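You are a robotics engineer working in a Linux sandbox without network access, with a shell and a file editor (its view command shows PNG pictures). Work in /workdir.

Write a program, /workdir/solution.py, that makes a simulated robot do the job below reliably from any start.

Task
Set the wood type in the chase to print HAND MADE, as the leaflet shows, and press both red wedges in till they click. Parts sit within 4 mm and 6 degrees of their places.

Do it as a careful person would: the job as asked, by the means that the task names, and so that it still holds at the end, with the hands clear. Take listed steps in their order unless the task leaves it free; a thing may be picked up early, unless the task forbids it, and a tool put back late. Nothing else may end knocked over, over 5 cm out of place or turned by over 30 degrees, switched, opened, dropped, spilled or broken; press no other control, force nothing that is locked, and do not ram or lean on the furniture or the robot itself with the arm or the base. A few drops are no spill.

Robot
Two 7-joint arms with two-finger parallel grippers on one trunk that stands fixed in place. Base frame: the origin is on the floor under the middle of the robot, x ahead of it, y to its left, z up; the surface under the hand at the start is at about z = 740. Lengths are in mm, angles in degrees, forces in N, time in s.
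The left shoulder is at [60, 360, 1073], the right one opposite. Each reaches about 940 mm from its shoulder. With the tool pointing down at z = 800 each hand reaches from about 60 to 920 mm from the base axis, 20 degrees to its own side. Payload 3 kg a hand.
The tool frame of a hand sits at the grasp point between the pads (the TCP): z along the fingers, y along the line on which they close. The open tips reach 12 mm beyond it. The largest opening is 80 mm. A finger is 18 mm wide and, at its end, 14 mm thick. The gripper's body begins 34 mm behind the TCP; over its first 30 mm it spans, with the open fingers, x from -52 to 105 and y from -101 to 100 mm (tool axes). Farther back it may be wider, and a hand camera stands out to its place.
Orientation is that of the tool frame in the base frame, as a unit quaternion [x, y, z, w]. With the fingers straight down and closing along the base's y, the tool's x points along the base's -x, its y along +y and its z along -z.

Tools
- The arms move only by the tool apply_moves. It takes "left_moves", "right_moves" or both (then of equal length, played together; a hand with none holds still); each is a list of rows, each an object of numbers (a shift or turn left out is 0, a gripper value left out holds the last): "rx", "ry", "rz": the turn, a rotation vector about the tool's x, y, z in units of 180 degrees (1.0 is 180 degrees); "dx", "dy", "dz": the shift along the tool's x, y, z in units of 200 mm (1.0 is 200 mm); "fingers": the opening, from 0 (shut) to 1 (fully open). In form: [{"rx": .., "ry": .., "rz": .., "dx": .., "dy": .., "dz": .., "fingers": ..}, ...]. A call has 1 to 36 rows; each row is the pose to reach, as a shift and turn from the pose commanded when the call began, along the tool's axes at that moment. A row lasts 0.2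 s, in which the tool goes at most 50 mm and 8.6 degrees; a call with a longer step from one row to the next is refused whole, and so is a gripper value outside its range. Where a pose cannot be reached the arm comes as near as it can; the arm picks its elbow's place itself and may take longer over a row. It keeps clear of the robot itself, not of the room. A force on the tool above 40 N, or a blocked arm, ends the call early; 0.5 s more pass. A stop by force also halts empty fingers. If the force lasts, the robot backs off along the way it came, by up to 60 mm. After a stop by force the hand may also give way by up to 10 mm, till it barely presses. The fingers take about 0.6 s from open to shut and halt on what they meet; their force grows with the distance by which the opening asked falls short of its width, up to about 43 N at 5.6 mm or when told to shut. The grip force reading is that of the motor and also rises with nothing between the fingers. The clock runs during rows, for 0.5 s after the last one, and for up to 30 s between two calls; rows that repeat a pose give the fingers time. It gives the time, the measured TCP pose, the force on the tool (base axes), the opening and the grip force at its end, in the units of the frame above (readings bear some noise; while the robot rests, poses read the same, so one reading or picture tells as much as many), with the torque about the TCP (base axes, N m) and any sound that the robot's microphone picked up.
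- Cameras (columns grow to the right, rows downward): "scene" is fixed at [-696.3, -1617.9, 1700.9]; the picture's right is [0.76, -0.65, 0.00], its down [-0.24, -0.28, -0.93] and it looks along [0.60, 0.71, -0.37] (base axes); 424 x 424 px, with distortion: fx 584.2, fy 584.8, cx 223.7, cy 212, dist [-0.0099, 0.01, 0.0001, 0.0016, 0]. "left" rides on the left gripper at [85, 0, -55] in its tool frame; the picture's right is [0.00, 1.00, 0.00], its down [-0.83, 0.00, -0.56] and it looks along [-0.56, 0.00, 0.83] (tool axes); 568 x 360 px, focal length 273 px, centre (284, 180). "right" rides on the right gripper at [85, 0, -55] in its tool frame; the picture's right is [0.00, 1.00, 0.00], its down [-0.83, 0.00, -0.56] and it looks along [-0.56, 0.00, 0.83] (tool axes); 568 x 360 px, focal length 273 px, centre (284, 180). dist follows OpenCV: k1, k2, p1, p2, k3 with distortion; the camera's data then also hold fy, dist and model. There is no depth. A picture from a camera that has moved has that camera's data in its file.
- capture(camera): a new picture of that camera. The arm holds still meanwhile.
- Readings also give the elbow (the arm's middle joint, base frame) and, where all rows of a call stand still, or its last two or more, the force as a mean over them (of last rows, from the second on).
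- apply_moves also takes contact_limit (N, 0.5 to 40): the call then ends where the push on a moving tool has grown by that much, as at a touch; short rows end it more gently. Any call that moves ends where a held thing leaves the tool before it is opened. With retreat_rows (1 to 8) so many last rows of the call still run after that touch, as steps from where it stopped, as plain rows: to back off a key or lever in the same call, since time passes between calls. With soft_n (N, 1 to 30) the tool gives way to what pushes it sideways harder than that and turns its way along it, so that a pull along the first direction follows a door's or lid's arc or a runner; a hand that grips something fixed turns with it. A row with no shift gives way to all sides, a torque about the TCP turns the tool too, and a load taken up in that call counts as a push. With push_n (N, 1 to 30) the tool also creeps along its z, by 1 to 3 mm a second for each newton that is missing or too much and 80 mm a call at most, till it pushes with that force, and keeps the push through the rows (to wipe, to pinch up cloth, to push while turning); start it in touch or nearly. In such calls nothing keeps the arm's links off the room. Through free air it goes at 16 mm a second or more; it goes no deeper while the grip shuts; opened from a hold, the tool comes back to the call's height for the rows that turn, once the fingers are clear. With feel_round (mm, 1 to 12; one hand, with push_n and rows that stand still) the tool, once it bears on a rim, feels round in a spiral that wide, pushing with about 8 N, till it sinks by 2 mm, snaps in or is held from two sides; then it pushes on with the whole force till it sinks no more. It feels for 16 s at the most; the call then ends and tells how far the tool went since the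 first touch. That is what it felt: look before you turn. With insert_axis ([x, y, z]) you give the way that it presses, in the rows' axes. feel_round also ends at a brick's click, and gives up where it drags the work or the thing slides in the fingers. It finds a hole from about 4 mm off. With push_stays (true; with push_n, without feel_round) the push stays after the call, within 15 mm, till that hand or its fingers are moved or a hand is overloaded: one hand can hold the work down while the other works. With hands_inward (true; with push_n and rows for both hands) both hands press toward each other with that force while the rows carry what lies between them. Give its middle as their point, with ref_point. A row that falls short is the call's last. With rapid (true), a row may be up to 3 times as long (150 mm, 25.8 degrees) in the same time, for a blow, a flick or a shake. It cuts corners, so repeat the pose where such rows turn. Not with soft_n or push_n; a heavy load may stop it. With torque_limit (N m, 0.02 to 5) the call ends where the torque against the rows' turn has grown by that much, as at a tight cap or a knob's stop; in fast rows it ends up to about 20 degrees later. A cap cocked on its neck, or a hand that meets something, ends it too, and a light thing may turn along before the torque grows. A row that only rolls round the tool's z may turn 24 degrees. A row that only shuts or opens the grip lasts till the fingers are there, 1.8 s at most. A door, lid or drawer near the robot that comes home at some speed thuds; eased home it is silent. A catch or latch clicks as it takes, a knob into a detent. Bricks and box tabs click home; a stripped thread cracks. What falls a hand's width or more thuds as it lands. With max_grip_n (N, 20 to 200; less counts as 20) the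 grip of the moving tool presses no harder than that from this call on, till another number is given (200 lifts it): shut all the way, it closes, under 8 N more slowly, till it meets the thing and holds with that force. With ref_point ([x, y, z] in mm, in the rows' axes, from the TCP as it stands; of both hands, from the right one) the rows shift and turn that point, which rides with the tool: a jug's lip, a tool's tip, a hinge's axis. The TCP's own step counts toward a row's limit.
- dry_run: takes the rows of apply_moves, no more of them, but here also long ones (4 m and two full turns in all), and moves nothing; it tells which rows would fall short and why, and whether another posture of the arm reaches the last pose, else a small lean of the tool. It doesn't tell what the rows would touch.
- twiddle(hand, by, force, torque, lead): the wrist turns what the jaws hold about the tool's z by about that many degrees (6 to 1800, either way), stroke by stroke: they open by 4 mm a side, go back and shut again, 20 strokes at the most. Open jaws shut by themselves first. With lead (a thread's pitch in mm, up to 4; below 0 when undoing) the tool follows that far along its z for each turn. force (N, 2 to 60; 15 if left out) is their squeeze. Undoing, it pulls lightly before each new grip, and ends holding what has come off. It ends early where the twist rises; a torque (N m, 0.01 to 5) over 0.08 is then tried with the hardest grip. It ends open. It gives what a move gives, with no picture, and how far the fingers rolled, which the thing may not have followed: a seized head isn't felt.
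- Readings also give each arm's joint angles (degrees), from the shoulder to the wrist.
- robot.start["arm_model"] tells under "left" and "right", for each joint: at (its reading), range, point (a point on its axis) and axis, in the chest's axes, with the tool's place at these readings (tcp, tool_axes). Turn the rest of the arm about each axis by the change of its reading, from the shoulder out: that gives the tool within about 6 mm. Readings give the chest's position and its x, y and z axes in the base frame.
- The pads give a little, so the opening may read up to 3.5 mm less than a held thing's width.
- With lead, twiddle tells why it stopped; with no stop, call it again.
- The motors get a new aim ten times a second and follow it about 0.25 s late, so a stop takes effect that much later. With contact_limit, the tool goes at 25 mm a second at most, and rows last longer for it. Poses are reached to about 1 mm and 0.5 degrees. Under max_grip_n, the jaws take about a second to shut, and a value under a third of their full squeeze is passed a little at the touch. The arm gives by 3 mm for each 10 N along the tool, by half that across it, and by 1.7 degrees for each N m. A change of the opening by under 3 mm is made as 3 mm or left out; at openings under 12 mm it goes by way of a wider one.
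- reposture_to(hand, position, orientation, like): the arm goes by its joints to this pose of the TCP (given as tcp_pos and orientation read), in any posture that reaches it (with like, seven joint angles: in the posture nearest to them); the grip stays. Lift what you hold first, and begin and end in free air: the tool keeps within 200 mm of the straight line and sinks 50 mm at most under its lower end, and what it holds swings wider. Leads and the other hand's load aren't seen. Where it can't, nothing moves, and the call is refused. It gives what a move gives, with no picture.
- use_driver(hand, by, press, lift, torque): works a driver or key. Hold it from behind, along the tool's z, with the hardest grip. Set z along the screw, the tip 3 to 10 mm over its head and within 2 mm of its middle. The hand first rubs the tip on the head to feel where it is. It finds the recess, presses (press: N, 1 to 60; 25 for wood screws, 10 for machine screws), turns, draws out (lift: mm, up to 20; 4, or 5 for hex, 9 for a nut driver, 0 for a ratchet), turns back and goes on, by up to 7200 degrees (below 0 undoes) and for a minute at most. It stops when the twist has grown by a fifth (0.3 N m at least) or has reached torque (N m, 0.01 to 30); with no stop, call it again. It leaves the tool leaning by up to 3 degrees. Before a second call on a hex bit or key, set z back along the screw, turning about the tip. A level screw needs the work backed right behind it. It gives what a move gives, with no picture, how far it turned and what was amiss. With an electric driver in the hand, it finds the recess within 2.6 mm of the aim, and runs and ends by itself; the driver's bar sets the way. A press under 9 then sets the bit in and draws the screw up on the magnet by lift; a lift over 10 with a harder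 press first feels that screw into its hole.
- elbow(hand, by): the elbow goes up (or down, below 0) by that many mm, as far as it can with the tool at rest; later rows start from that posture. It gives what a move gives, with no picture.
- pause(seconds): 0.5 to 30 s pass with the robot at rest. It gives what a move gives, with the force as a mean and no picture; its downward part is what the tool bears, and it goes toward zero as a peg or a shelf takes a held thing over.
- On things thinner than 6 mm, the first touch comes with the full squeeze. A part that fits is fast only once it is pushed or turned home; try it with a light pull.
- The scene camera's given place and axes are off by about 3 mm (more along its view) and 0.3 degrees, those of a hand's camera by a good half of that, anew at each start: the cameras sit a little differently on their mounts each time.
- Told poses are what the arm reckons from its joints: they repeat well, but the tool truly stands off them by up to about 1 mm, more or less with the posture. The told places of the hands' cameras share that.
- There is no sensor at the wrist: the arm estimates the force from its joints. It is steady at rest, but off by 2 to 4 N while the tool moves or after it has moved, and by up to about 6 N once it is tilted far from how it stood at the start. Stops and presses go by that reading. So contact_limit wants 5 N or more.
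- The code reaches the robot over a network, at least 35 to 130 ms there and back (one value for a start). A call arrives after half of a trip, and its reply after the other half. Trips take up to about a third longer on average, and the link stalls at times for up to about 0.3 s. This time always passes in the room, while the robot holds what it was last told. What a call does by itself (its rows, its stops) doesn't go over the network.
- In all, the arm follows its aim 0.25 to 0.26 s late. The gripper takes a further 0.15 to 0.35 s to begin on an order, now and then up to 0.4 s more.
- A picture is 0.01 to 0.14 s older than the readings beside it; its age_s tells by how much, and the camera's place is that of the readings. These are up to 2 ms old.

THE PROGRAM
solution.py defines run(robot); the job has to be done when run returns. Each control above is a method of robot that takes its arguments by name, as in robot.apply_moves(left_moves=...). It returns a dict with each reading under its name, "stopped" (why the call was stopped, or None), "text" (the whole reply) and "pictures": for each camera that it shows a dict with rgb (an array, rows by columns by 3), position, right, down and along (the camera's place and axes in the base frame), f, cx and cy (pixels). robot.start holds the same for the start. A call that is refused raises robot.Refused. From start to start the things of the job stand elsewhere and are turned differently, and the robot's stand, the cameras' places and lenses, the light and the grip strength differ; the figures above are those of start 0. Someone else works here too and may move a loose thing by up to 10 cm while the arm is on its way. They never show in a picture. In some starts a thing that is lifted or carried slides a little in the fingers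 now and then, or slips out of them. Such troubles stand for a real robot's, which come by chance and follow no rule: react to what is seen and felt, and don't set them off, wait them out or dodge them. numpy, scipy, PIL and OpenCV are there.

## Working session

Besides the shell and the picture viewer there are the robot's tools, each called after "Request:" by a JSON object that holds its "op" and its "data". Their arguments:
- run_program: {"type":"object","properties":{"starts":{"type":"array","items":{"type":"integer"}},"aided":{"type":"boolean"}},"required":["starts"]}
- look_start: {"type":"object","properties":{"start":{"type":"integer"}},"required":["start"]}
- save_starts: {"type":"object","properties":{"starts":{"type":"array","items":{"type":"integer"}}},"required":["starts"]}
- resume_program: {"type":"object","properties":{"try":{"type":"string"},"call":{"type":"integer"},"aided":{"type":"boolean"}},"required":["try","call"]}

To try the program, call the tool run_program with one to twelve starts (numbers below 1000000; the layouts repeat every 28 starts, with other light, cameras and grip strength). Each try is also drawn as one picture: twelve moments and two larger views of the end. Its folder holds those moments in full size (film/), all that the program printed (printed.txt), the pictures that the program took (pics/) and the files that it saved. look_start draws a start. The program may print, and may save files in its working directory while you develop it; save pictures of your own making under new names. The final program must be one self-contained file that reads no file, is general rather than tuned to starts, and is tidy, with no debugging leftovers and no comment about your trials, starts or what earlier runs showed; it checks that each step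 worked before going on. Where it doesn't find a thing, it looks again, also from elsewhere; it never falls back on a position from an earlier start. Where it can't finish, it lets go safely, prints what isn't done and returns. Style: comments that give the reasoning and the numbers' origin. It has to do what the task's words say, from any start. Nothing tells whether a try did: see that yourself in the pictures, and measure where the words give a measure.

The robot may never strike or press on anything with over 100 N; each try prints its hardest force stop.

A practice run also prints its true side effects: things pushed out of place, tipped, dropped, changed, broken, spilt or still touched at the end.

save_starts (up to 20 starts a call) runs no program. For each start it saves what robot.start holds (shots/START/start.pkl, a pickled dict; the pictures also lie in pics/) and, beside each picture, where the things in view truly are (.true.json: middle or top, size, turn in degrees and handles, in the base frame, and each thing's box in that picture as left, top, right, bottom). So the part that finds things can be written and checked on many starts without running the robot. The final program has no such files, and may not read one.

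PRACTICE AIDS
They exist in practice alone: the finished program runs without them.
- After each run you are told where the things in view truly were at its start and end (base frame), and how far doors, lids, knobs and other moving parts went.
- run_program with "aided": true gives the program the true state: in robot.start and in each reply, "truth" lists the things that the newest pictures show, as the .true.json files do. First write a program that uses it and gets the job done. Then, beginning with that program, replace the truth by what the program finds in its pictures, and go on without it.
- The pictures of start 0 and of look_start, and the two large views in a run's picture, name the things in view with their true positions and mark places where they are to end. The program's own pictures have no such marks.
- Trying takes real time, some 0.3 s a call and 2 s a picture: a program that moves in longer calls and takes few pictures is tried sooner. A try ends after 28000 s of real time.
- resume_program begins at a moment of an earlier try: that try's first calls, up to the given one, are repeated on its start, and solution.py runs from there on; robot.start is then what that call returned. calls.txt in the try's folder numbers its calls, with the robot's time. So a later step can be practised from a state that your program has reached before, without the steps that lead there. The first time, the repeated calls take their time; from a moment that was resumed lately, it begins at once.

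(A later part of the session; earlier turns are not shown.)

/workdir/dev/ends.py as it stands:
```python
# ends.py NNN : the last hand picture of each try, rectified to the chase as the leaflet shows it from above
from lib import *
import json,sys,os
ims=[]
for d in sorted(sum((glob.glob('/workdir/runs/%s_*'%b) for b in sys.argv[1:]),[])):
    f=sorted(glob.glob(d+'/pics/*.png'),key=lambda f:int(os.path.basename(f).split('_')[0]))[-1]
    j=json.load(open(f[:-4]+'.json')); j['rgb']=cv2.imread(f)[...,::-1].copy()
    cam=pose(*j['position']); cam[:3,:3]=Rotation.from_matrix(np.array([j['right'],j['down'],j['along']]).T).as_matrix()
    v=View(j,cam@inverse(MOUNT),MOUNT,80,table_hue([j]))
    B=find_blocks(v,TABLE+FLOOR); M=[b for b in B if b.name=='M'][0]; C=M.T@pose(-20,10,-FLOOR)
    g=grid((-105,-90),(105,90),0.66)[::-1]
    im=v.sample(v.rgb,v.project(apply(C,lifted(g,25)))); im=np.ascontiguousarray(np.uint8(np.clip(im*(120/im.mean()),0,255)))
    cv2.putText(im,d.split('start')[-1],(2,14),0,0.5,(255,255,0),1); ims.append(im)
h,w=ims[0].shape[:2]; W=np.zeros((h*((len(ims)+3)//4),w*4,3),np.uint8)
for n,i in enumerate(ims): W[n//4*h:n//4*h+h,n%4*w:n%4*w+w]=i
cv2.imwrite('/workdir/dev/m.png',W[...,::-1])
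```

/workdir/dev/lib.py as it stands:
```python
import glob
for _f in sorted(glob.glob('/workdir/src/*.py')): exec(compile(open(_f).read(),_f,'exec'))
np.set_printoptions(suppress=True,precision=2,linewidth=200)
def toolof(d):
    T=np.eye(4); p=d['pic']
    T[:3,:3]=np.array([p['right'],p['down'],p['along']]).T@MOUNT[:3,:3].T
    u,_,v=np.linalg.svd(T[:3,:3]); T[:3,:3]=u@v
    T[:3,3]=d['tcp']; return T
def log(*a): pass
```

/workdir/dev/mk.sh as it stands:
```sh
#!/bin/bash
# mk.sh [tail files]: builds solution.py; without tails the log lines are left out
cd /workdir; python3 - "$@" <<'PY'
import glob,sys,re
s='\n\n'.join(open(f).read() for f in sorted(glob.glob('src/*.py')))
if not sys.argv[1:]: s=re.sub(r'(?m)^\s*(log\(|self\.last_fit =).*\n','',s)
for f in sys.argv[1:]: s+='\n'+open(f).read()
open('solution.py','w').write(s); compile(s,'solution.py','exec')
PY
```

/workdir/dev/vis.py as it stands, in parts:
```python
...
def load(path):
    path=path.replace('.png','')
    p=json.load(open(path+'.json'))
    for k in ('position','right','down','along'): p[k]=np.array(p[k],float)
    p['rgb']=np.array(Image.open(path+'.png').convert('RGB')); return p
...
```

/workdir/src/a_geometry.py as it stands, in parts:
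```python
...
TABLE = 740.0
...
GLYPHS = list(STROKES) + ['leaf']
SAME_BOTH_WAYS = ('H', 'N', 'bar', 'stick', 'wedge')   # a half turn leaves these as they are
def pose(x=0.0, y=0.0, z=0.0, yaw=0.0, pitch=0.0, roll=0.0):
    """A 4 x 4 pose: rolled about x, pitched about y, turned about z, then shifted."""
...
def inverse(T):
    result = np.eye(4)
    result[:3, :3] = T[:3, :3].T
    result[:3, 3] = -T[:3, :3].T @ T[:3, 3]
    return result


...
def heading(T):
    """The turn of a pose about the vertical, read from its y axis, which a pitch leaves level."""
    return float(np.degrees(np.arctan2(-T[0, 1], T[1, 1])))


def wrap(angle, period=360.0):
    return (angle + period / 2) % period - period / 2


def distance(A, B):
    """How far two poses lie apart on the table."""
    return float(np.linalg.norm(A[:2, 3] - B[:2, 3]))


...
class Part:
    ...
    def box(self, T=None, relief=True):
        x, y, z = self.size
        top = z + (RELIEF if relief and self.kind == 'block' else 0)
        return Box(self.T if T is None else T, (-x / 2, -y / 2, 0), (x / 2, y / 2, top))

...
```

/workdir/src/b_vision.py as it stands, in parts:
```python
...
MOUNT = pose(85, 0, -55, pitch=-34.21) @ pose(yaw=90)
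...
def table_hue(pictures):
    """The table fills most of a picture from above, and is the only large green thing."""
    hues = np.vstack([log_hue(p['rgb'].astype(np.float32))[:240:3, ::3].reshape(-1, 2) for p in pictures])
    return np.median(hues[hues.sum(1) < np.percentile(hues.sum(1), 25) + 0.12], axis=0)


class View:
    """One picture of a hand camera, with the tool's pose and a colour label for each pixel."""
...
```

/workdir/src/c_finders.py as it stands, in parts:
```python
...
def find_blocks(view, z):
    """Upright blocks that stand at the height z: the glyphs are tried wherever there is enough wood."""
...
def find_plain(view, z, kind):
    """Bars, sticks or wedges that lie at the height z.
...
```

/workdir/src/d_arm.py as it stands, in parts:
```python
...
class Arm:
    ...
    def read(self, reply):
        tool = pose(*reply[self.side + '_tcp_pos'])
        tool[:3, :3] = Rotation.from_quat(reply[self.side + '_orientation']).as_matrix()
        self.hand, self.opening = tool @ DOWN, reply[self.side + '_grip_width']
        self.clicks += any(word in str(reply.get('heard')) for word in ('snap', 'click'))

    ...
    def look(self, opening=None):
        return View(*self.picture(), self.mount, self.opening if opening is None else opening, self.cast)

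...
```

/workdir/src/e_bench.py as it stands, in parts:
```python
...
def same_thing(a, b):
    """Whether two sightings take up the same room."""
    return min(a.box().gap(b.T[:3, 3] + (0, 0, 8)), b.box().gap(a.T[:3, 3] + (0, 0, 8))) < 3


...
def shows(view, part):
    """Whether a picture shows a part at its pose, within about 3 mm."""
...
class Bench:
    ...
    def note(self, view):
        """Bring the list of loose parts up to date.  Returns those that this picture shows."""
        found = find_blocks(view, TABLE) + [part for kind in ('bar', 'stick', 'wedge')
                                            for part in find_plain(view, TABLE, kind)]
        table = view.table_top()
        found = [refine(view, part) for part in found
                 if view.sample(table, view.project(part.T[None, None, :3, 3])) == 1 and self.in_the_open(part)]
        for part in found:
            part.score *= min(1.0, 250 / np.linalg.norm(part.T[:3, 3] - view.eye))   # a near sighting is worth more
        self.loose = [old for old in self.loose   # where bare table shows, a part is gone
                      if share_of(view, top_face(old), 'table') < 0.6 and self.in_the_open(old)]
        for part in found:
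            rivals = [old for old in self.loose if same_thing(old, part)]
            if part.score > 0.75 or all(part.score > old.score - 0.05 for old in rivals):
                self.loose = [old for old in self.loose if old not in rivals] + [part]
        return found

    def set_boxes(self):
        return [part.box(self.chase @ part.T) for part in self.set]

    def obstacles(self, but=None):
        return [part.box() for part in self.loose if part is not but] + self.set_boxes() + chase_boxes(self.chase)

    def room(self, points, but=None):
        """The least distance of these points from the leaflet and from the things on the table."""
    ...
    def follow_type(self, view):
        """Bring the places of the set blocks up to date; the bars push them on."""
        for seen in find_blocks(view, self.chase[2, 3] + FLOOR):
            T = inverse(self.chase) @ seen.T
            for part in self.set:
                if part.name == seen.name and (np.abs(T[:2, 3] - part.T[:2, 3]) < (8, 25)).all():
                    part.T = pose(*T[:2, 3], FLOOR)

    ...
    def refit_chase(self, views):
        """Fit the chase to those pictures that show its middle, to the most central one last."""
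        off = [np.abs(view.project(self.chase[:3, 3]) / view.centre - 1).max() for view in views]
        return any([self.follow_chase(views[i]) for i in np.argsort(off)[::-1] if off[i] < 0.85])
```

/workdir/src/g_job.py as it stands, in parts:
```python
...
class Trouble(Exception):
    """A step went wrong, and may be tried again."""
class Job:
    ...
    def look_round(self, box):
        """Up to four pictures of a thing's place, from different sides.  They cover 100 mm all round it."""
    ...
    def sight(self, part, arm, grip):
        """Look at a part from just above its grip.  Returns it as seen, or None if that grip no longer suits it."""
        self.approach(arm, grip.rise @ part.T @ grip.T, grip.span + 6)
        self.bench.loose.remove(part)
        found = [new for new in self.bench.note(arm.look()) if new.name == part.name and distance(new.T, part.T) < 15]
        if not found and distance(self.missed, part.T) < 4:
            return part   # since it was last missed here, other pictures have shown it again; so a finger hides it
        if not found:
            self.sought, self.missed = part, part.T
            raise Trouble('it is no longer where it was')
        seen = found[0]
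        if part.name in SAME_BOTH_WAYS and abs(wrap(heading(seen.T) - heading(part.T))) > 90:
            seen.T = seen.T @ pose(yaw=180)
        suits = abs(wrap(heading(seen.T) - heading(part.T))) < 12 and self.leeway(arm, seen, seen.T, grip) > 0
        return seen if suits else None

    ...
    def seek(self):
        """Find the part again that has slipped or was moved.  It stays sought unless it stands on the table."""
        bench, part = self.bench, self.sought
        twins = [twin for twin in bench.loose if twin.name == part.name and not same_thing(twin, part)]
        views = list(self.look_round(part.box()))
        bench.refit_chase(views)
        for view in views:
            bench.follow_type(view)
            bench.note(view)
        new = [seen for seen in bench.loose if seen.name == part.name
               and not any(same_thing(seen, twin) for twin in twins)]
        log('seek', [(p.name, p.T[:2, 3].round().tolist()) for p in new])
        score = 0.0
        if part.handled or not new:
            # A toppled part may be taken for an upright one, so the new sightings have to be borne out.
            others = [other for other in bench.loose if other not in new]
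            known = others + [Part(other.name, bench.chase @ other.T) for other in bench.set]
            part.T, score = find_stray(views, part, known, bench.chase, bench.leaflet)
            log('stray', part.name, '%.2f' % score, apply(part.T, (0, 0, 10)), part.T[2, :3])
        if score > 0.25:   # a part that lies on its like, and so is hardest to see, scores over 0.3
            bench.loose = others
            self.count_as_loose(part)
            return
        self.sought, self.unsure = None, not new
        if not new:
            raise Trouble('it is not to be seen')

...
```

Request:
{"op": "run_program", "data": {"starts": [1026,1027,1028,1029,1030,1031,1032,1033,1034,1035]}}

```text
start 1026: the program ran to its end; ended at 509 s after 329 calls; force stops 0; side effects: none; picture: runs/024_start1026/film.png
truly, at the start (base frame, mm): iron chase middle [692.0, 48.0, 747.0], turned -89.0 degrees; letter h block middle [617.0, 224.0, 752.0], turned -74.0 degrees; letter a block middle [832.0, -135.0, 752.0], turned -20.0 degrees; letter n block middle [945.0, 345.0, 752.0], turned -67.0 degrees; letter d block middle [711.0, -333.0, 752.0], turned -139.0 degrees; leaf block middle [651.0, 294.0, 752.0], turned -123.0 degrees; leaf block middle [823.0, 156.0, 752.0], turned -78.0 degrees; letter m block middle [712.0, -133.0, 752.0], turned -57.0 degrees; letter a block middle [528.0, 352.0, 752.0], turned -164.0 degrees; letter d block middle [639.0, -110.0, 752.0], turned -75.0 degrees; letter e block middle [455.0, 64.0, 752.0], turned -29.0 degrees; spacing bar middle [474.0, 260.0, 749.0], turned -18.0 degrees; spacing bar middle [817.0, 256.0, 749.0], turned -58.0 degrees; side stick middle [857.0, 21.0, 749.0], turned -126.0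 degrees; locking wedge middle [561.0, -218.0, 750.0], turned 52.0 degrees; locking wedge middle [770.0, -203.0, 750.0], turned 158.0 degrees
truly, at the end (base frame, mm): iron chase middle [692.0, 48.0, 747.0], turned -89.0 degrees; letter h block middle [739.0, 1.0, 757.0], turned -89.0 degrees; letter a block middle [738.0, 29.0, 757.0], turned -89.0 degrees; letter n block middle [738.0, 57.0, 757.0], turned -89.0 degrees; letter d block middle [681.0, 84.0, 757.0], turned -89.0 degrees; leaf block middle [683.0, 0.0, 757.0], turned -89.0 degrees; leaf block middle [737.0, 113.0, 757.0], turned -89.0 degrees; letter m block middle [682.0, 28.0, 757.0], turned -89.0 degrees; letter a block middle [682.0, 56.0, 757.0], turned -89.0 degrees; letter d block middle [737.0, 85.0, 757.0], turned -89.0 degrees; letter e block middle [681.0, 112.0, 757.0], turned -89.0 degrees; spacing bar middle [653.0, 56.0, 754.0], turned -89.0 degrees; spacing bar middle [710.0, 57.0, 754.0], turned -89.0 degrees; side stick middle [693.0, -23.0, 754.0], turned -179.0 degrees; locking wedge middle [636.0, 16.0, 756.0], turned 91.0 degrees; locking wedge middle [635.0, 96.0, 756.0], turned 91.0 degrees
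Both wedges have clicked. All is in place.

start 1027: the program ran to its end; ended at 516 s after 322 calls; force stops 0; side effects: none; picture: runs/024_start1027/film.png
truly, at the start (base frame, mm): iron chase middle [651.0, 125.0, 747.0], turned -81.0 degrees; letter h block middle [857.0, 414.0, 752.0], turned -122.0 degrees; letter a block middle [584.0, -281.0, 752.0], turned -83.0 degrees; letter n block middle [670.0, 342.0, 752.0], turned 66.0 degrees; letter d block middle [651.0, -126.0, 752.0], turned 19.0 degrees; leaf block middle [502.0, 283.0, 752.0], turned -57.0 degrees; leaf block middle [491.0, 64.0, 752.0], turned -31.0 degrees; letter m block middle [535.0, -137.0, 752.0], turned 107.0 degrees; letter a block middle [729.0, 448.0, 752.0], turned -61.0 degrees; letter d block middle [782.0, -268.0, 752.0], turned -170.0 degrees; letter e block middle [819.0, 116.0, 752.0], turned 172.0 degrees; spacing bar middle [576.0, 430.0, 749.0], turned -29.0 degrees; spacing bar middle [786.0, 290.0, 749.0], turned -99.0 degrees; side stick middle [820.0, -149.0, 749.0], turned -72.0 degrees; locking wedge middle [738.0, -59.0, 750.0], turned -89.0 degrees; locking wedge middle [694.0, -41.0, 750.0], turned -21.0 degrees
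truly, at the end (base frame, mm): iron chase middle [651.0, 124.0, 747.0], turned -81.0 degrees; letter h block middle [704.0, 85.0, 757.0], turned 99.0 degrees; letter a block middle [640.0, 131.0, 757.0], turned -81.0 degrees; letter n block middle [695.0, 140.0, 757.0], turned 99.0 degrees; letter d block middle [691.0, 168.0, 757.0], turned -81.0 degrees; leaf block middle [648.0, 76.0, 757.0], turned -81.0 degrees; leaf block middle [686.0, 195.0, 757.0], turned -81.0 degrees; letter m block middle [644.0, 104.0, 757.0], turned -81.0 degrees; letter a block middle [699.0, 112.0, 757.0], turned -81.0 degrees; letter d block middle [635.0, 159.0, 757.0], turned -81.0 degrees; letter e block middle [631.0, 187.0, 757.0], turned -81.0 degrees; spacing bar middle [612.0, 127.0, 754.0], turned -81.0 degrees; spacing bar middle [667.0, 136.0, 754.0], turned 99.0 degrees; side stick middle [662.0, 54.0, 754.0], turned 9.0 degrees; locking wedge middle [600.0, 85.0, 756.0], turned -81.0 degrees; locking wedge middle [587.0, 164.0, 756.0], turned -81.0 degrees
Trouble with the A: it is no longer where it was
Both wedges have clicked. All is in place.

start 1028: the program ran to its end; ended at 581 s after 367 calls; force stops 0; side effects: none; picture: runs/024_start1028/film.png
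truly, at the start (base frame, mm): iron chase middle [540.0, 25.0, 747.0], turned 167.0 degrees; letter h block middle [735.0, 71.0, 752.0], turned -52.0 degrees; letter a block middle [610.0, -348.0, 752.0], turned 170.0 degrees; letter n block middle [462.0, 304.0, 752.0], turned -28.0 degrees; letter d block middle [816.0, -141.0, 752.0], turned 91.0 degrees; leaf block middle [628.0, 432.0, 752.0], turned -99.0 degrees; leaf block middle [889.0, -215.0, 752.0], turned 49.0 degrees; letter m block middle [603.0, -128.0, 752.0], turned 140.0 degrees; letter a block middle [689.0, 141.0, 752.0], turned -148.0 degrees; letter d block middle [535.0, -234.0, 752.0], turned 81.0 degrees; letter e block middle [502.0, 224.0, 752.0], turned 100.0 degrees; spacing bar middle [778.0, 290.0, 749.0], turned -101.0 degrees; spacing bar middle [747.0, -43.0, 749.0], turned -4.0 degrees; side stick middle [697.0, -198.0, 749.0], turned -80.0 degrees; locking wedge middle [804.0, 21.0, 750.0], turned -134.0 degrees; locking wedge middle [517.0, -146.0, 750.0], turned -22.0 degrees
truly, at the end (base frame, mm): iron chase middle [539.0, 24.0, 747.0], turned 168.0 degrees; letter h block middle [483.0, -11.0, 757.0], turned 168.0 degrees; letter a block middle [550.0, 32.0, 757.0], turned 168.0 degrees; letter n block middle [538.0, -23.0, 757.0], turned 168.0 degrees; letter d block middle [565.0, -29.0, 757.0], turned 168.0 degrees; leaf block middle [593.0, -35.0, 757.0], turned 168.0 degrees; leaf block middle [495.0, 44.0, 757.0], turned 168.0 degrees; letter m block middle [522.0, 38.0, 757.0], turned 168.0 degrees; letter a block middle [510.0, -17.0, 757.0], turned 168.0 degrees; letter d block middle [577.0, 26.0, 757.0], turned 168.0 degrees; letter e block middle [604.0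, 20.0, 757.0], turned 168.0 degrees; spacing bar middle [557.0, 60.0, 754.0], turned 168.0 degrees; spacing bar middle [544.0, 4.0, 754.0], turned -12.0 degrees; side stick middle [470.0, 38.0, 754.0], turned -102.0 degrees; locking wedge middle [521.0, 86.0, 756.0], turned 168.0 degrees; locking wedge middle [599.0, 69.0, 756.0], turned -12.0 degrees
Trouble with the bar: it is no longer where it was
Trouble with the bar: it is not to be seen
Both wedges have clicked. All is in place.

start 1029: the program ran to its end; ended at 714 s after 423 calls; force stops 0; side effects: none; picture: runs/024_start1029/film.png
truly, at the start (base frame, mm): iron chase middle [594.0, 37.0, 747.0], turned -89.0 degrees; letter h block middle [418.0, 296.0, 752.0], turned 128.0 degrees; letter a block middle [662.0, -105.0, 752.0], turned 164.0 degrees; letter n block middle [618.0, 314.0, 752.0], turned -71.0 degrees; letter d block middle [468.0, -378.0, 752.0], turned -62.0 degrees; leaf block middle [776.0, 367.0, 752.0], turned -51.0 degrees; leaf block middle [770.0, -22.0, 752.0], turned -50.0 degrees; letter m block middle [853.0, -306.0, 752.0], turned 69.0 degrees; letter a block middle [430.0, 371.0, 752.0], turned 56.0 degrees; letter d block middle [576.0, -358.0, 752.0], turned 150.0 degrees; letter e block middle [466.0, -15.0, 752.0], turned 32.0 degrees; spacing bar middle [679.0, 274.0, 749.0], turned -95.0 degrees; spacing bar middle [778.0, 148.0, 749.0], turned 80.0 degrees; side stick middle [751.0, -270.0, 749.0], turned -92.0 degrees; locking wedge middle [733.0, 37.0, 750.0], turned -61.0 degrees; locking wedge middle [586.0, -112.0, 750.0], turned 154.0 degrees
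truly, at the end (base frame, mm): iron chase middle [594.0, 35.0, 747.0], turned -88.0 degrees; letter h block middle [641.0, -10.0, 757.0], turned 92.0 degrees; letter a block middle [640.0, 18.0, 757.0], turned -88.0 degrees; letter n block middle [640.0, 46.0, 757.0], turned -88.0 degrees; letter d block middle [583.0, 72.0, 757.0], turned -88.0 degrees; leaf block middle [638.0, 102.0, 757.0], turned -88.0 degrees; leaf block middle [585.0, -11.0, 757.0], turned -88.0 degrees; letter m block middle [584.0, 17.0, 757.0], turned -88.0 degrees; letter a block middle [584.0, 44.0, 757.0], turned -88.0 degrees; letter d block middle [639.0, 74.0, 757.0], turned -88.0 degrees; letter e block middle [582.0, 100.0, 757.0], turned -88.0 degrees; spacing bar middle [612.0, 45.0, 754.0], turned -89.0 degrees; spacing bar middle [555.0, 44.0, 754.0], turned -89.0 degrees; side stick middle [596.0, -35.0, 754.0], turned 2.0 degrees; locking wedge middle [536.0, 83.0, 756.0], turned -88.0 degrees; locking wedge middle [538.0, 3.0, 756.0], turned 91.0 degrees
Trouble with the stick: stopped in row 2 (right hand): the held thing left the tool; the commanded pose is now the measured one
Trouble with the A: it is no longer where it was
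Trouble with the A: it is not to be seen
Trouble with the wedge: stopped in row 3 (left hand): the held thing left the tool; the commanded pose is now the measured one
Both wedges have clicked. All is in place.

start 1030: the program ran to its end; ended at 678 s after 414 calls; force stops 0; side effects: none; picture: runs/024_start1030/film.png
truly, at the start (base frame, mm): iron chase middle [685.0, 100.0, 747.0], turned -90.0 degrees; letter h block middle [582.0, 259.0, 752.0], turned -80.0 degrees; letter a block middle [516.0, 155.0, 752.0], turned 123.0 degrees; letter n block middle [537.0, -24.0, 752.0], turned 72.0 degrees; letter d block middle [796.0, -219.0, 752.0], turned -93.0 degrees; leaf block middle [664.0, 308.0, 752.0], turned -93.0 degrees; leaf block middle [608.0, -55.0, 752.0], turned -68.0 degrees; letter m block middle [867.0, 63.0, 752.0], turned 3.0 degrees; letter a block middle [861.0, 440.0, 752.0], turned -82.0 degrees; letter d block middle [475.0, -92.0, 752.0], turned 102.0 degrees; letter e block middle [456.0, 381.0, 752.0], turned -42.0 degrees; spacing bar middle [799.0, 379.0, 749.0], turned -84.0 degrees; spacing bar middle [737.0, 398.0, 749.0], turned -75.0 degrees; side stick middle [841.0, -61.0, 749.0], turned 29.0 degrees; locking wedge middle [902.0, -200.0, 750.0], turned 170.0 degrees; locking wedge middle [708.0, -22.0, 750.0], turned -157.0 degrees
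truly, at the end (base frame, mm): iron chase middle [685.0, 99.0, 747.0], turned -90.0 degrees; letter h block middle [731.0, 51.0, 757.0], turned -90.0 degrees; letter a block middle [731.0, 79.0, 757.0], turned -90.0 degrees; letter n block middle [731.0, 108.0, 757.0], turned 90.0 degrees; letter d block middle [675.0, 135.0, 757.0], turned -90.0 degrees; leaf block middle [675.0, 51.0, 757.0], turned -90.0 degrees; leaf block middle [731.0, 165.0, 757.0], turned -90.0 degrees; letter m block middle [675.0, 79.0, 757.0], turned -90.0 degrees; letter a block middle [675.0, 107.0, 757.0], turned -90.0 degrees; letter d block middle [731.0, 137.0, 757.0], turned -90.0 degrees; letter e block middle [675.0, 163.0, 757.0], turned -90.0 degrees; spacing bar middle [703.0, 107.0, 754.0], turned -90.0 degrees; spacing bar middle [646.0, 107.0, 754.0], turned -90.0 degrees; side stick middle [685.0, 28.0, 754.0], turned 0.0 degrees; locking wedge middle [628.0, 68.0, 756.0], turned 90.0 degrees; locking wedge middle [628.0, 148.0, 756.0], turned -90.0 degrees
Trouble with the A: stopped in row 6 (left hand): the held thing left the tool; the commanded pose is now the measured one
Trouble with the A: it is no longer where it was
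Trouble with the A: it is not to be seen
Both wedges have clicked. All is in place.

start 1031: the program ran to its end; ended at 582 s after 362 calls; force stops 0; side effects: none; picture: runs/024_start1031/film.png
truly, at the start (base frame, mm): iron chase middle [687.0, -27.0, 747.0], turned 89.0 degrees; letter h block middle [660.0, 172.0, 752.0], turned -60.0 degrees; letter a block middle [709.0, -204.0, 752.0], turned 115.0 degrees; letter n block middle [540.0, -6.0, 752.0], turned 47.0 degrees; letter d block middle [495.0, -183.0, 752.0], turned 9.0 degrees; leaf block middle [658.0, 229.0, 752.0], turned 89.0 degrees; leaf block middle [567.0, 162.0, 752.0], turned -154.0 degrees; letter m block middle [848.0, 68.0, 752.0], turned 37.0 degrees; letter a block middle [452.0, 276.0, 752.0], turned -38.0 degrees; letter d block middle [830.0, -268.0, 752.0], turned -149.0 degrees; letter e block middle [789.0, 125.0, 752.0], turned -169.0 degrees; spacing bar middle [887.0, 416.0, 749.0], turned -18.0 degrees; spacing bar middle [700.0, 354.0, 749.0], turned -112.0 degrees; side stick middle [837.0, -84.0, 749.0], turned 54.0 degrees; locking wedge middle [745.0, -293.0, 750.0], turned 161.0 degrees; locking wedge middle [553.0, -113.0, 750.0], turned 4.0 degrees
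truly, at the end (base frame, mm): iron chase middle [687.0, -26.0, 747.0], turned 89.0 degrees; letter h block middle [642.0, 21.0, 757.0], turned -91.0 degrees; letter a block middle [641.0, -7.0, 757.0], turned 89.0 degrees; letter n block middle [641.0, -35.0, 757.0], turned 89.0 degrees; letter d block middle [640.0, -63.0, 757.0], turned 89.0 degrees; leaf block middle [698.0, 21.0, 757.0], turned 89.0 degrees; leaf block middle [640.0, -91.0, 757.0], turned 89.0 degrees; letter m block middle [697.0, -7.0, 757.0], turned 89.0 degrees; letter a block middle [697.0, -35.0, 757.0], turned 89.0 degrees; letter d block middle [697.0, -63.0, 757.0], turned 89.0 degrees; letter e block middle [696.0, -91.0, 757.0], turned 89.0 degrees; spacing bar middle [725.0, -37.0, 754.0], turned -91.0 degrees; spacing bar middle [669.0, -35.0, 754.0], turned -91.0 degrees; side stick middle [687.0, 44.0, 754.0], turned 179.0 degrees; locking wedge middle [744.0, 4.0, 756.0], turned -91.0 degrees; locking wedge middle [743.0, -76.0, 756.0], turned 89.0 degrees
Trouble with the E: it is no longer where it was
Both wedges have clicked. All is in place.

start 1032: the program ran to its end; ended at 486 s after 305 calls; force stops 0; side effects: none; picture: runs/024_start1032/film.png
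truly, at the start (base frame, mm): iron chase middle [491.0, -148.0, 747.0], turned 5.0 degrees; letter a block middle [610.0, -333.0, 752.0], turned -59.0 degrees; letter n block middle [697.0, -45.0, 752.0], turned 22.0 degrees; letter d block middle [760.0, -370.0, 752.0], turned 150.0 degrees; leaf block middle [716.0, 283.0, 752.0], turned -130.0 degrees; leaf block middle [774.0, -21.0, 752.0], turned -119.0 degrees; letter m block middle [676.0, -425.0, 752.0], turned 30.0 degrees; letter a block middle [811.0, 156.0, 752.0], turned 126.0 degrees; letter d block middle [705.0, -132.0, 752.0], turned -57.0 degrees; letter e block middle [657.0, 213.0, 752.0], turned 134.0 degrees; spacing bar middle [735.0, 110.0, 749.0], turned -100.0 degrees; spacing bar middle [617.0, 144.0, 749.0], turned -171.0 degrees; side stick middle [532.0, -386.0, 749.0], turned 87.0 degrees; locking wedge middle [675.0, -343.0, 750.0], turned 40.0 degrees; locking wedge middle [792.0, -94.0, 750.0], turned -113.0 degrees; letter l block middle [595.0, -401.0, 752.0], turned -93.0 degrees
truly, at the end (base frame, mm): iron chase middle [492.0, -148.0, 747.0], turned 5.0 degrees; letter h block middle [536.0, -98.0, 757.0], turned -175.0 degrees; letter a block middle [508.0, -100.0, 757.0], turned 5.0 degrees; letter n block middle [480.0, -103.0, 757.0], turned 5.0 degrees; letter d block middle [457.0, -161.0, 757.0], turned 5.0 degrees; leaf block middle [540.0, -154.0, 757.0], turned 5.0 degrees; leaf block middle [424.0, -107.0, 757.0], turned 5.0 degrees; letter m block middle [512.0, -156.0, 757.0], turned 5.0 degrees; letter a block middle [484.0, -158.0, 757.0], turned 5.0 degrees; letter d block middle [452.0, -105.0, 757.0], turned 5.0 degrees; letter e block middle [429.0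, -163.0, 757.0], turned 5.0 degrees; spacing bar middle [486.0, -186.0, 754.0], turned -175.0 degrees; spacing bar middle [482.0, -131.0, 754.0], turned -175.0 degrees; side stick middle [563.0, -141.0, 754.0], turned 95.0 degrees; locking wedge middle [448.0, -208.0, 756.0], turned 6.0 degrees; locking wedge middle [528.0, -202.0, 756.0], turned 4.0 degrees
Both wedges have clicked. All is in place.

start 1033: the program ran to its end; ended at 546 s after 339 calls; force stops 0; side effects: none; picture: runs/024_start1033/film.png
truly, at the start (base frame, mm): iron chase middle [469.0, 26.0, 747.0], turned -81.0 degrees; letter h block middle [539.0, 287.0, 752.0], turned -102.0 degrees; letter a block middle [741.0, -234.0, 752.0], turned 97.0 degrees; letter n block middle [881.0, 112.0, 752.0], turned 89.0 degrees; letter d block middle [641.0, -117.0, 752.0], turned 95.0 degrees; leaf block middle [640.0, 193.0, 752.0], turned -108.0 degrees; leaf block middle [762.0, 31.0, 752.0], turned -171.0 degrees; letter m block middle [613.0, -177.0, 752.0], turned -5.0 degrees; letter a block middle [750.0, -70.0, 752.0], turned -88.0 degrees; letter d block middle [532.0, -220.0, 752.0], turned 171.0 degrees; letter e block middle [652.0, 135.0, 752.0], turned 97.0 degrees; spacing bar middle [702.0, 135.0, 749.0], turned 93.0 degrees; spacing bar middle [762.0, 143.0, 749.0], turned -85.0 degrees; side stick middle [655.0, -469.0, 749.0], turned 127.0 degrees; locking wedge middle [568.0, -145.0, 750.0], turned -103.0 degrees; locking wedge middle [477.0, -211.0, 750.0], turned -81.0 degrees
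truly, at the end (base frame, mm): iron chase middle [469.0, 26.0, 747.0], turned -81.0 degrees; letter h block middle [522.0, -13.0, 757.0], turned -81.0 degrees; letter a block middle [458.0, 34.0, 757.0], turned -81.0 degrees; letter n block middle [513.0, 43.0, 757.0], turned 99.0 degrees; letter d block middle [453.0, 62.0, 757.0], turned -81.0 degrees; leaf block middle [504.0, 98.0, 757.0], turned -81.0 degrees; leaf block middle [467.0, -21.0, 757.0], turned -81.0 degrees; letter m block middle [462.0, 6.0, 757.0], turned -81.0 degrees; letter a block middle [517.0, 15.0, 757.0], turned -81.0 degrees; letter d block middle [509.0, 70.0, 757.0], turned -81.0 degrees; letter e block middle [449.0, 89.0, 757.0], turned -81.0 degrees; spacing bar middle [485.0, 38.0, 754.0], turned 99.0 degrees; spacing bar middle [430.0, 29.0, 754.0], turned -81.0 degrees; side stick middle [481.0, -44.0, 754.0], turned -171.0 degrees; locking wedge middle [405.0, 65.0, 756.0], turned -81.0 degrees; locking wedge middle [418.0, -14.0, 756.0], turned -80.0 degrees
Both wedges have clicked. All is in place.

start 1034: the program ran to its end; ended at 523 s after 329 calls; force stops 0; side effects: none; picture: runs/024_start1034/film.png
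truly, at the start (base frame, mm): iron chase middle [693.0, 14.0, 747.0], turned 156.0 degrees; letter h block middle [670.0, 422.0, 752.0], turned -19.0 degrees; letter a block middle [415.0, -265.0, 752.0], turned 9.0 degrees; letter n block middle [828.0, 165.0, 752.0], turned 168.0 degrees; letter d block middle [597.0, -180.0, 752.0], turned -177.0 degrees; leaf block middle [797.0, 336.0, 752.0], turned 171.0 degrees; leaf block middle [665.0, -235.0, 752.0], turned 97.0 degrees; letter m block middle [520.0, 100.0, 752.0], turned -153.0 degrees; letter a block middle [634.0, 254.0, 752.0], turned -128.0 degrees; letter d block middle [746.0, -400.0, 752.0], turned 109.0 degrees; letter e block middle [459.0, 158.0, 752.0], turned -144.0 degrees; spacing bar middle [716.0, 308.0, 749.0], turned 101.0 degrees; spacing bar middle [418.0, 288.0, 749.0], turned -124.0 degrees; side stick middle [846.0, 38.0, 749.0], turned 88.0 degrees; locking wedge middle [811.0, -320.0, 750.0], turned 73.0 degrees; locking wedge middle [457.0, -170.0, 750.0], turned -69.0 degrees
truly, at the end (base frame, mm): iron chase middle [692.0, 14.0, 747.0], turned 156.0 degrees; letter h block middle [630.0, -9.0, 757.0], turned 156.0 degrees; letter a block middle [704.0, 19.0, 757.0], turned 156.0 degrees; letter n block middle [681.0, -32.0, 757.0], turned -24.0 degrees; letter d block middle [707.0, -43.0, 757.0], turned 156.0 degrees; leaf block middle [653.0, 42.0, 757.0], turned 156.0 degrees; leaf block middle [733.0, -55.0, 757.0], turned 156.0 degrees; letter m block middle [679.0, 31.0, 757.0], turned 156.0 degrees; letter a block middle [656.0, -20.0, 757.0], turned 156.0 degrees; letter d block middle [730.0, 8.0, 757.0], turned 156.0 degrees; letter e block middle [755.0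, -3.0, 757.0], turned 156.0 degrees; spacing bar middle [693.0, -6.0, 754.0], turned -24.0 degrees; spacing bar middle [716.0, 45.0, 754.0], turned 156.0 degrees; side stick middle [627.0, 42.0, 754.0], turned 66.0 degrees; locking wedge middle [687.0, 78.0, 756.0], turned 156.0 degrees; locking wedge middle [760.0, 45.0, 756.0], turned -24.0 degrees
Trouble with the M: it is no longer where it was
Both wedges have clicked. All is in place.

start 1035: the program ran to its end; ended at 534 s after 333 calls; force stops 0; side effects: none; picture: runs/024_start1035/film.png
truly, at the start (base frame, mm): iron chase middle [512.0, 33.0, 747.0], turned 0.0 degrees; letter h block middle [728.0, 278.0, 752.0], turned -156.0 degrees; letter a block middle [477.0, -241.0, 752.0], turned 143.0 degrees; letter n block middle [475.0, 232.0, 752.0], turned -65.0 degrees; letter d block middle [472.0, -116.0, 752.0], turned 162.0 degrees; leaf block middle [681.0, 434.0, 752.0], turned 40.0 degrees; leaf block middle [714.0, -92.0, 752.0], turned -174.0 degrees; letter m block middle [679.0, 119.0, 752.0], turned 125.0 degrees; letter a block middle [613.0, 282.0, 752.0], turned -162.0 degrees; letter d block middle [688.0, -347.0, 752.0], turned 112.0 degrees; letter e block middle [550.0, 340.0, 752.0], turned 40.0 degrees; spacing bar middle [859.0, 351.0, 749.0], turned -36.0 degrees; spacing bar middle [458.0, 465.0, 749.0], turned -24.0 degrees; side stick middle [772.0, -238.0, 749.0], turned 175.0 degrees; locking wedge middle [709.0, 30.0, 750.0], turned 67.0 degrees; locking wedge middle [643.0, -222.0, 750.0], turned -155.0 degrees
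truly, at the end (base frame, mm): iron chase middle [512.0, 34.0, 747.0], turned 0.0 degrees; letter h block middle [559.0, 79.0, 757.0], turned 180.0 degrees; letter a block middle [503.0, 23.0, 757.0], turned 0.0 degrees; letter n block middle [503.0, 80.0, 757.0], turned 0.0 degrees; letter d block middle [475.0, 80.0, 757.0], turned 0.0 degrees; leaf block middle [559.0, 22.0, 757.0], turned 0.0 degrees; leaf block middle [447.0, 80.0, 757.0], turned 0.0 degrees; letter m block middle [531.0, 22.0, 757.0], turned 0.0 degrees; letter a block middle [531.0, 79.0, 757.0], turned 0.0 degrees; letter d block middle [475.0, 23.0, 757.0], turned 0.0 degrees; letter e block middle [447.0, 23.0, 757.0], turned -1.0 degrees; spacing bar middle [502.0, -5.0, 754.0], turned 0.0 degrees; spacing bar middle [503.0, 51.0, 754.0], turned 0.0 degrees; side stick middle [583.0, 33.0, 754.0], turned -90.0 degrees; locking wedge middle [463.0, -23.0, 756.0], turned 0.0 degrees; locking wedge middle [543.0, -23.0, 756.0], turned -180.0 degrees
Trouble with the D: it is no longer where it was
Trouble with the D: it is not to be seen
Both wedges have clicked. All is in place.
```

```bash
cd /workdir/dev && python3 ends.py 024 && cat > x19.py <<'E'
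from lib import *
import json,sys,os
def track(run,name):
    last=None; out=[]
    F=sorted(glob.glob(f'/workdir/runs/{run}/pics/*.png'),key=lambda f:int(os.path.basename(f).split('_')[0]))
    F=[f for f in F if 'scene' not in f]; places=[]
    casts={h:table_hue([{'rgb':cv2.imread(f)[...,::-1]} for f in [f for f in F if h in os.path.basename(f)][1:4]]) for h in ('left','right')}
    for f in F[2:]:
        j=json.load(open(f[:-4]+'.json')); j['rgb']=cv2.imread(f)[...,::-1].copy()
        cam=pose(*j['position']); cam[:3,:3]=Rotation.from_matrix(np.array([j['right'],j['down'],j['along']]).T).as_matrix()
        v=View(j,cam@inverse(MOUNT),MOUNT,80,casts['left' if 'left' in os.path.basename(f) else 'right'])
        B=[b for b in (find_blocks(v,TABLE) if name in GLYPHS else find_plain(v,TABLE,name)) if b.name==name and b.score>0.72]
        for b in B:
            n=int(os.path.basename(f).split('_')[0])
            for p in places:
                if np.linalg.norm(p[0]-b.T[:2,3])<12: p[2]=n; break
            else: places.append([b.T[:2,3].round(),n,n])
    print(run,name,'; '.join('%d,%d #%d-%d'%(*p[0],p[1],p[2]) for p in places),flush=True)
for a in sys.argv[1:]: track('024_start'+a.split(':')[0],a.split(':')[1])
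E
python3 x19.py 1027:A 1028:bar 1029:A > /tmp/b1.txt & cd /workdir/dev; python3 x19.py 1030:A 1031:E 1034:M 1035:D; wait; cat /tmp/b1.txt
```

```text
024_start1030 A 520,155 #6-95; 860,439 #10-270; 727,75 #110-458; 735,87 #258-264; 782,387 #281-287; 777,440 #290-290; 775,453 #292-325; 654,104 #338-388; 675,103 #399-458
024_start1031 E 788,125 #10-217; 830,45 #291-303; 729,119 #318-318; 713,-96 #331-331; 693,-97 #355-404
024_start1034 M 518,100 #5-63; 568,131 #215-215; 595,145 #219-229; 685,53 #243-280; 682,35 #355-368
024_start1035 D 471,-118 #8-21; 690,-344 #19-274; 530,-133 #114-153; 543,-135 #120-145; 482,80 #167-371; 482,7 #288-318; 480,24 #329-371
024_start1027 A 724,445 #6-13; 583,-284 #20-234; 738,371 #81-92; 695,111 #107-361; 619,132 #249-298; 640,129 #310-361
024_start1028 bar 746,-42 #9-22; 778,288 #9-342; 729,-123 #162-195; 545,5 #216-216; 551,62 #361-408
024_start1029 A 431,373 #4-313; 664,-101 #9-50; 639,-166 #98-140; 640,13 #155-466; 565,39 #326-389; 588,39 #400-466
```

View /workdir/dev/m.png

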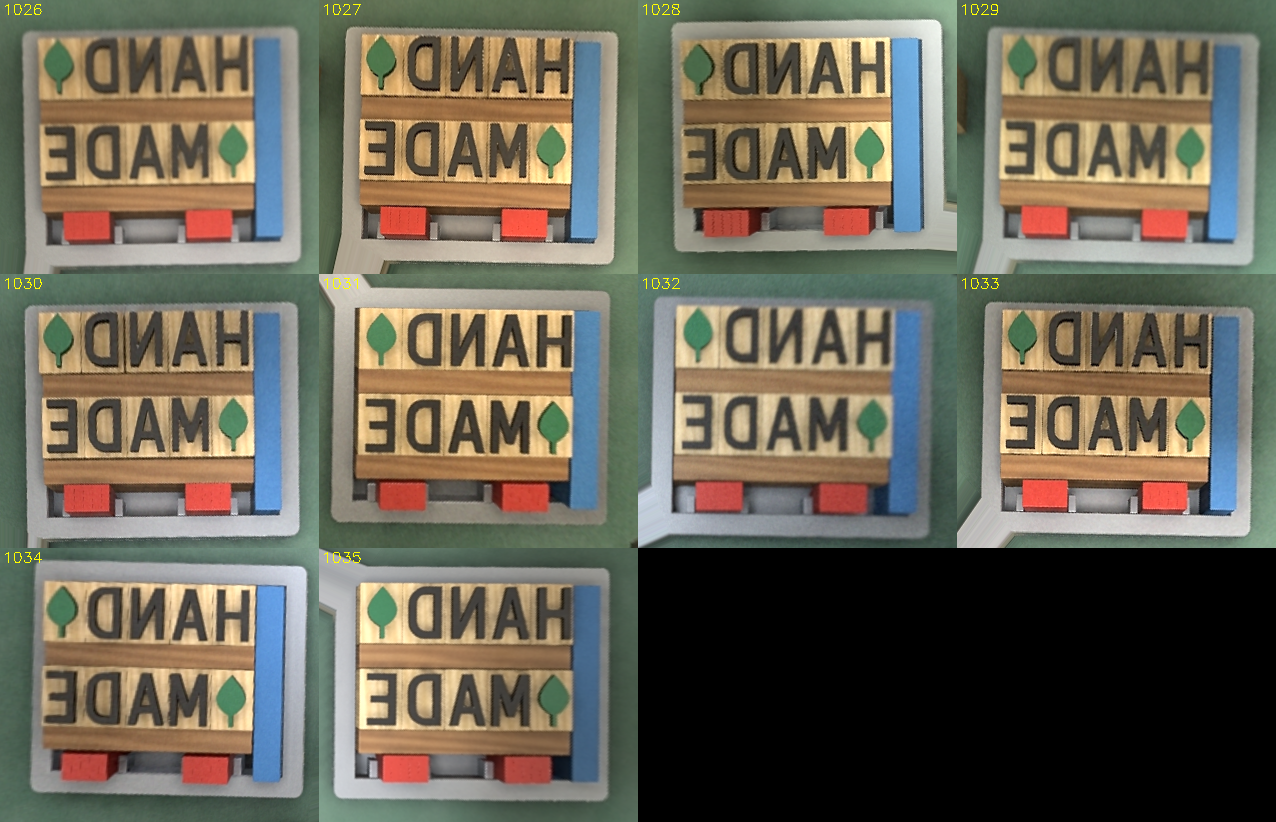

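```bash
cd /workdir && python3 - <<'E'
def rep(p,a,b):
    s=open(p).read(); assert s.count(a)==1,(p,a,s.count(a)); open(p,'w').write(s.replace(a,b))
g='src/g_job.py'
s=open(g).read(); a=s.index("        self.bench.loose.remove(part)\n"); b=s.index("        if part.name in SAME_BOTH_WAYS and abs(wrap(heading(seen.T)")
s=s[:a]+'''        self.bench.loose.remove(part)
        found = self.bench.look_for(part, [arm.look()])
        if not found and distance(self.missed, part.T) < 4:
            return part   # since it was last missed here, other pictures have shown it again; so a finger hides it
        if not found:
            self.sought, self.missed = part, part.T
            raise Trouble('it is no longer where it was')
        seen = min(found, key=lambda new: distance(new.T, part.T))
        if distance(seen.T, part.T) > 15:
            raise Trouble('it has been moved')
'''+s[b:]
open(g,'w').write(s)
rep(g,'''        twins = [twin for twin in bench.loose if twin.name == part.name and not same_thing(twin, part)]
        views = list(self.look_round(part.box()))
        bench.refit_chase(views)
        for view in views:
            bench.follow_type(view)
            bench.note(view)
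        new = [seen for seen in bench.loose if seen.name == part.name
               and not any(same_thing(seen, twin) for twin in twins)]
''','''        views = list(self.look_round(part.box()))
        bench.refit_chase(views)
        for view in views:
            bench.follow_type(view)
        new = bench.look_for(part, views)
''')
e='src/e_bench.py'
rep(e,'''        """Bring the list of loose parts up to date.  Returns those that this picture shows."""
''','''        """Bring the list of loose parts up to date."""
''')
rep(e,'''                self.loose = [old for old in self.loose if old not in rivals] + [part]
        return found
''','''                self.loose = [old for old in self.loose if old not in rivals] + [part]

    def look_for(self, part, views):
        """Note these pictures.  Returns the sightings that may be this part, and not a twin known to lie elsewhere."""
        twins = [twin for twin in self.loose if twin.name == part.name and not same_thing(twin, part)]
        for view in views:
            self.note(view)
        return [seen for seen in self.loose
                if seen.name == part.name and not any(same_thing(seen, twin) for twin in twins)]
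''')
E
grep -n "\.note(" src/*.py; sed -n '/def sight/,/def take/p' src/g_job.py
```

```text
src/e_bench.py:72:            self.note(view)
src/g_job.py:91:            bench.note(view)
    def sight(self, part, arm, grip):
        """Look at a part from just above its grip.  Returns it as seen, or None if that grip no longer suits it."""
        self.approach(arm, grip.rise @ part.T @ grip.T, grip.span + 6)
        self.bench.loose.remove(part)
        found = self.bench.look_for(part, [arm.look()])
        if not found and distance(self.missed, part.T) < 4:
            return part   # since it was last missed here, other pictures have shown it again; so a finger hides it
        if not found:
            self.sought, self.missed = part, part.T
            raise Trouble('it is no longer where it was')
        seen = min(found, key=lambda new: distance(new.T, part.T))
        if distance(seen.T, part.T) > 15:
            raise Trouble('it has been moved')
        if part.name in SAME_BOTH_WAYS and abs(wrap(heading(seen.T) - heading(part.T))) > 90:
            seen.T = seen.T @ pose(yaw=180)
        suits = abs(wrap(heading(seen.T) - heading(part.T))) < 12 and self.leeway(arm, seen, seen.T, grip) > 0
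        return seen if suits else None

    def take(self, part, arm, grip):
```

```bash
cd /workdir && dev/mk.sh; awk 'length>120 {print FILENAME": "FNR": "length}' solution.py; cp -r src old/src_v20; python3 -c "
import random; r=random.Random(5); L=list(range(28)); r.shuffle(L); print([28*r.randrange(100,35000)+l for l in L])"
```

```text
[295656, 134816, 257445, 819058, 235294, 245457, 6075, 12569, 387140, 398205, 307158, 308286, 533667, 578358, 367773, 378563, 336145, 364057, 705999, 551082, 42364, 665576, 764168, 307350, 270155, 486915, 122312, 611763]
```

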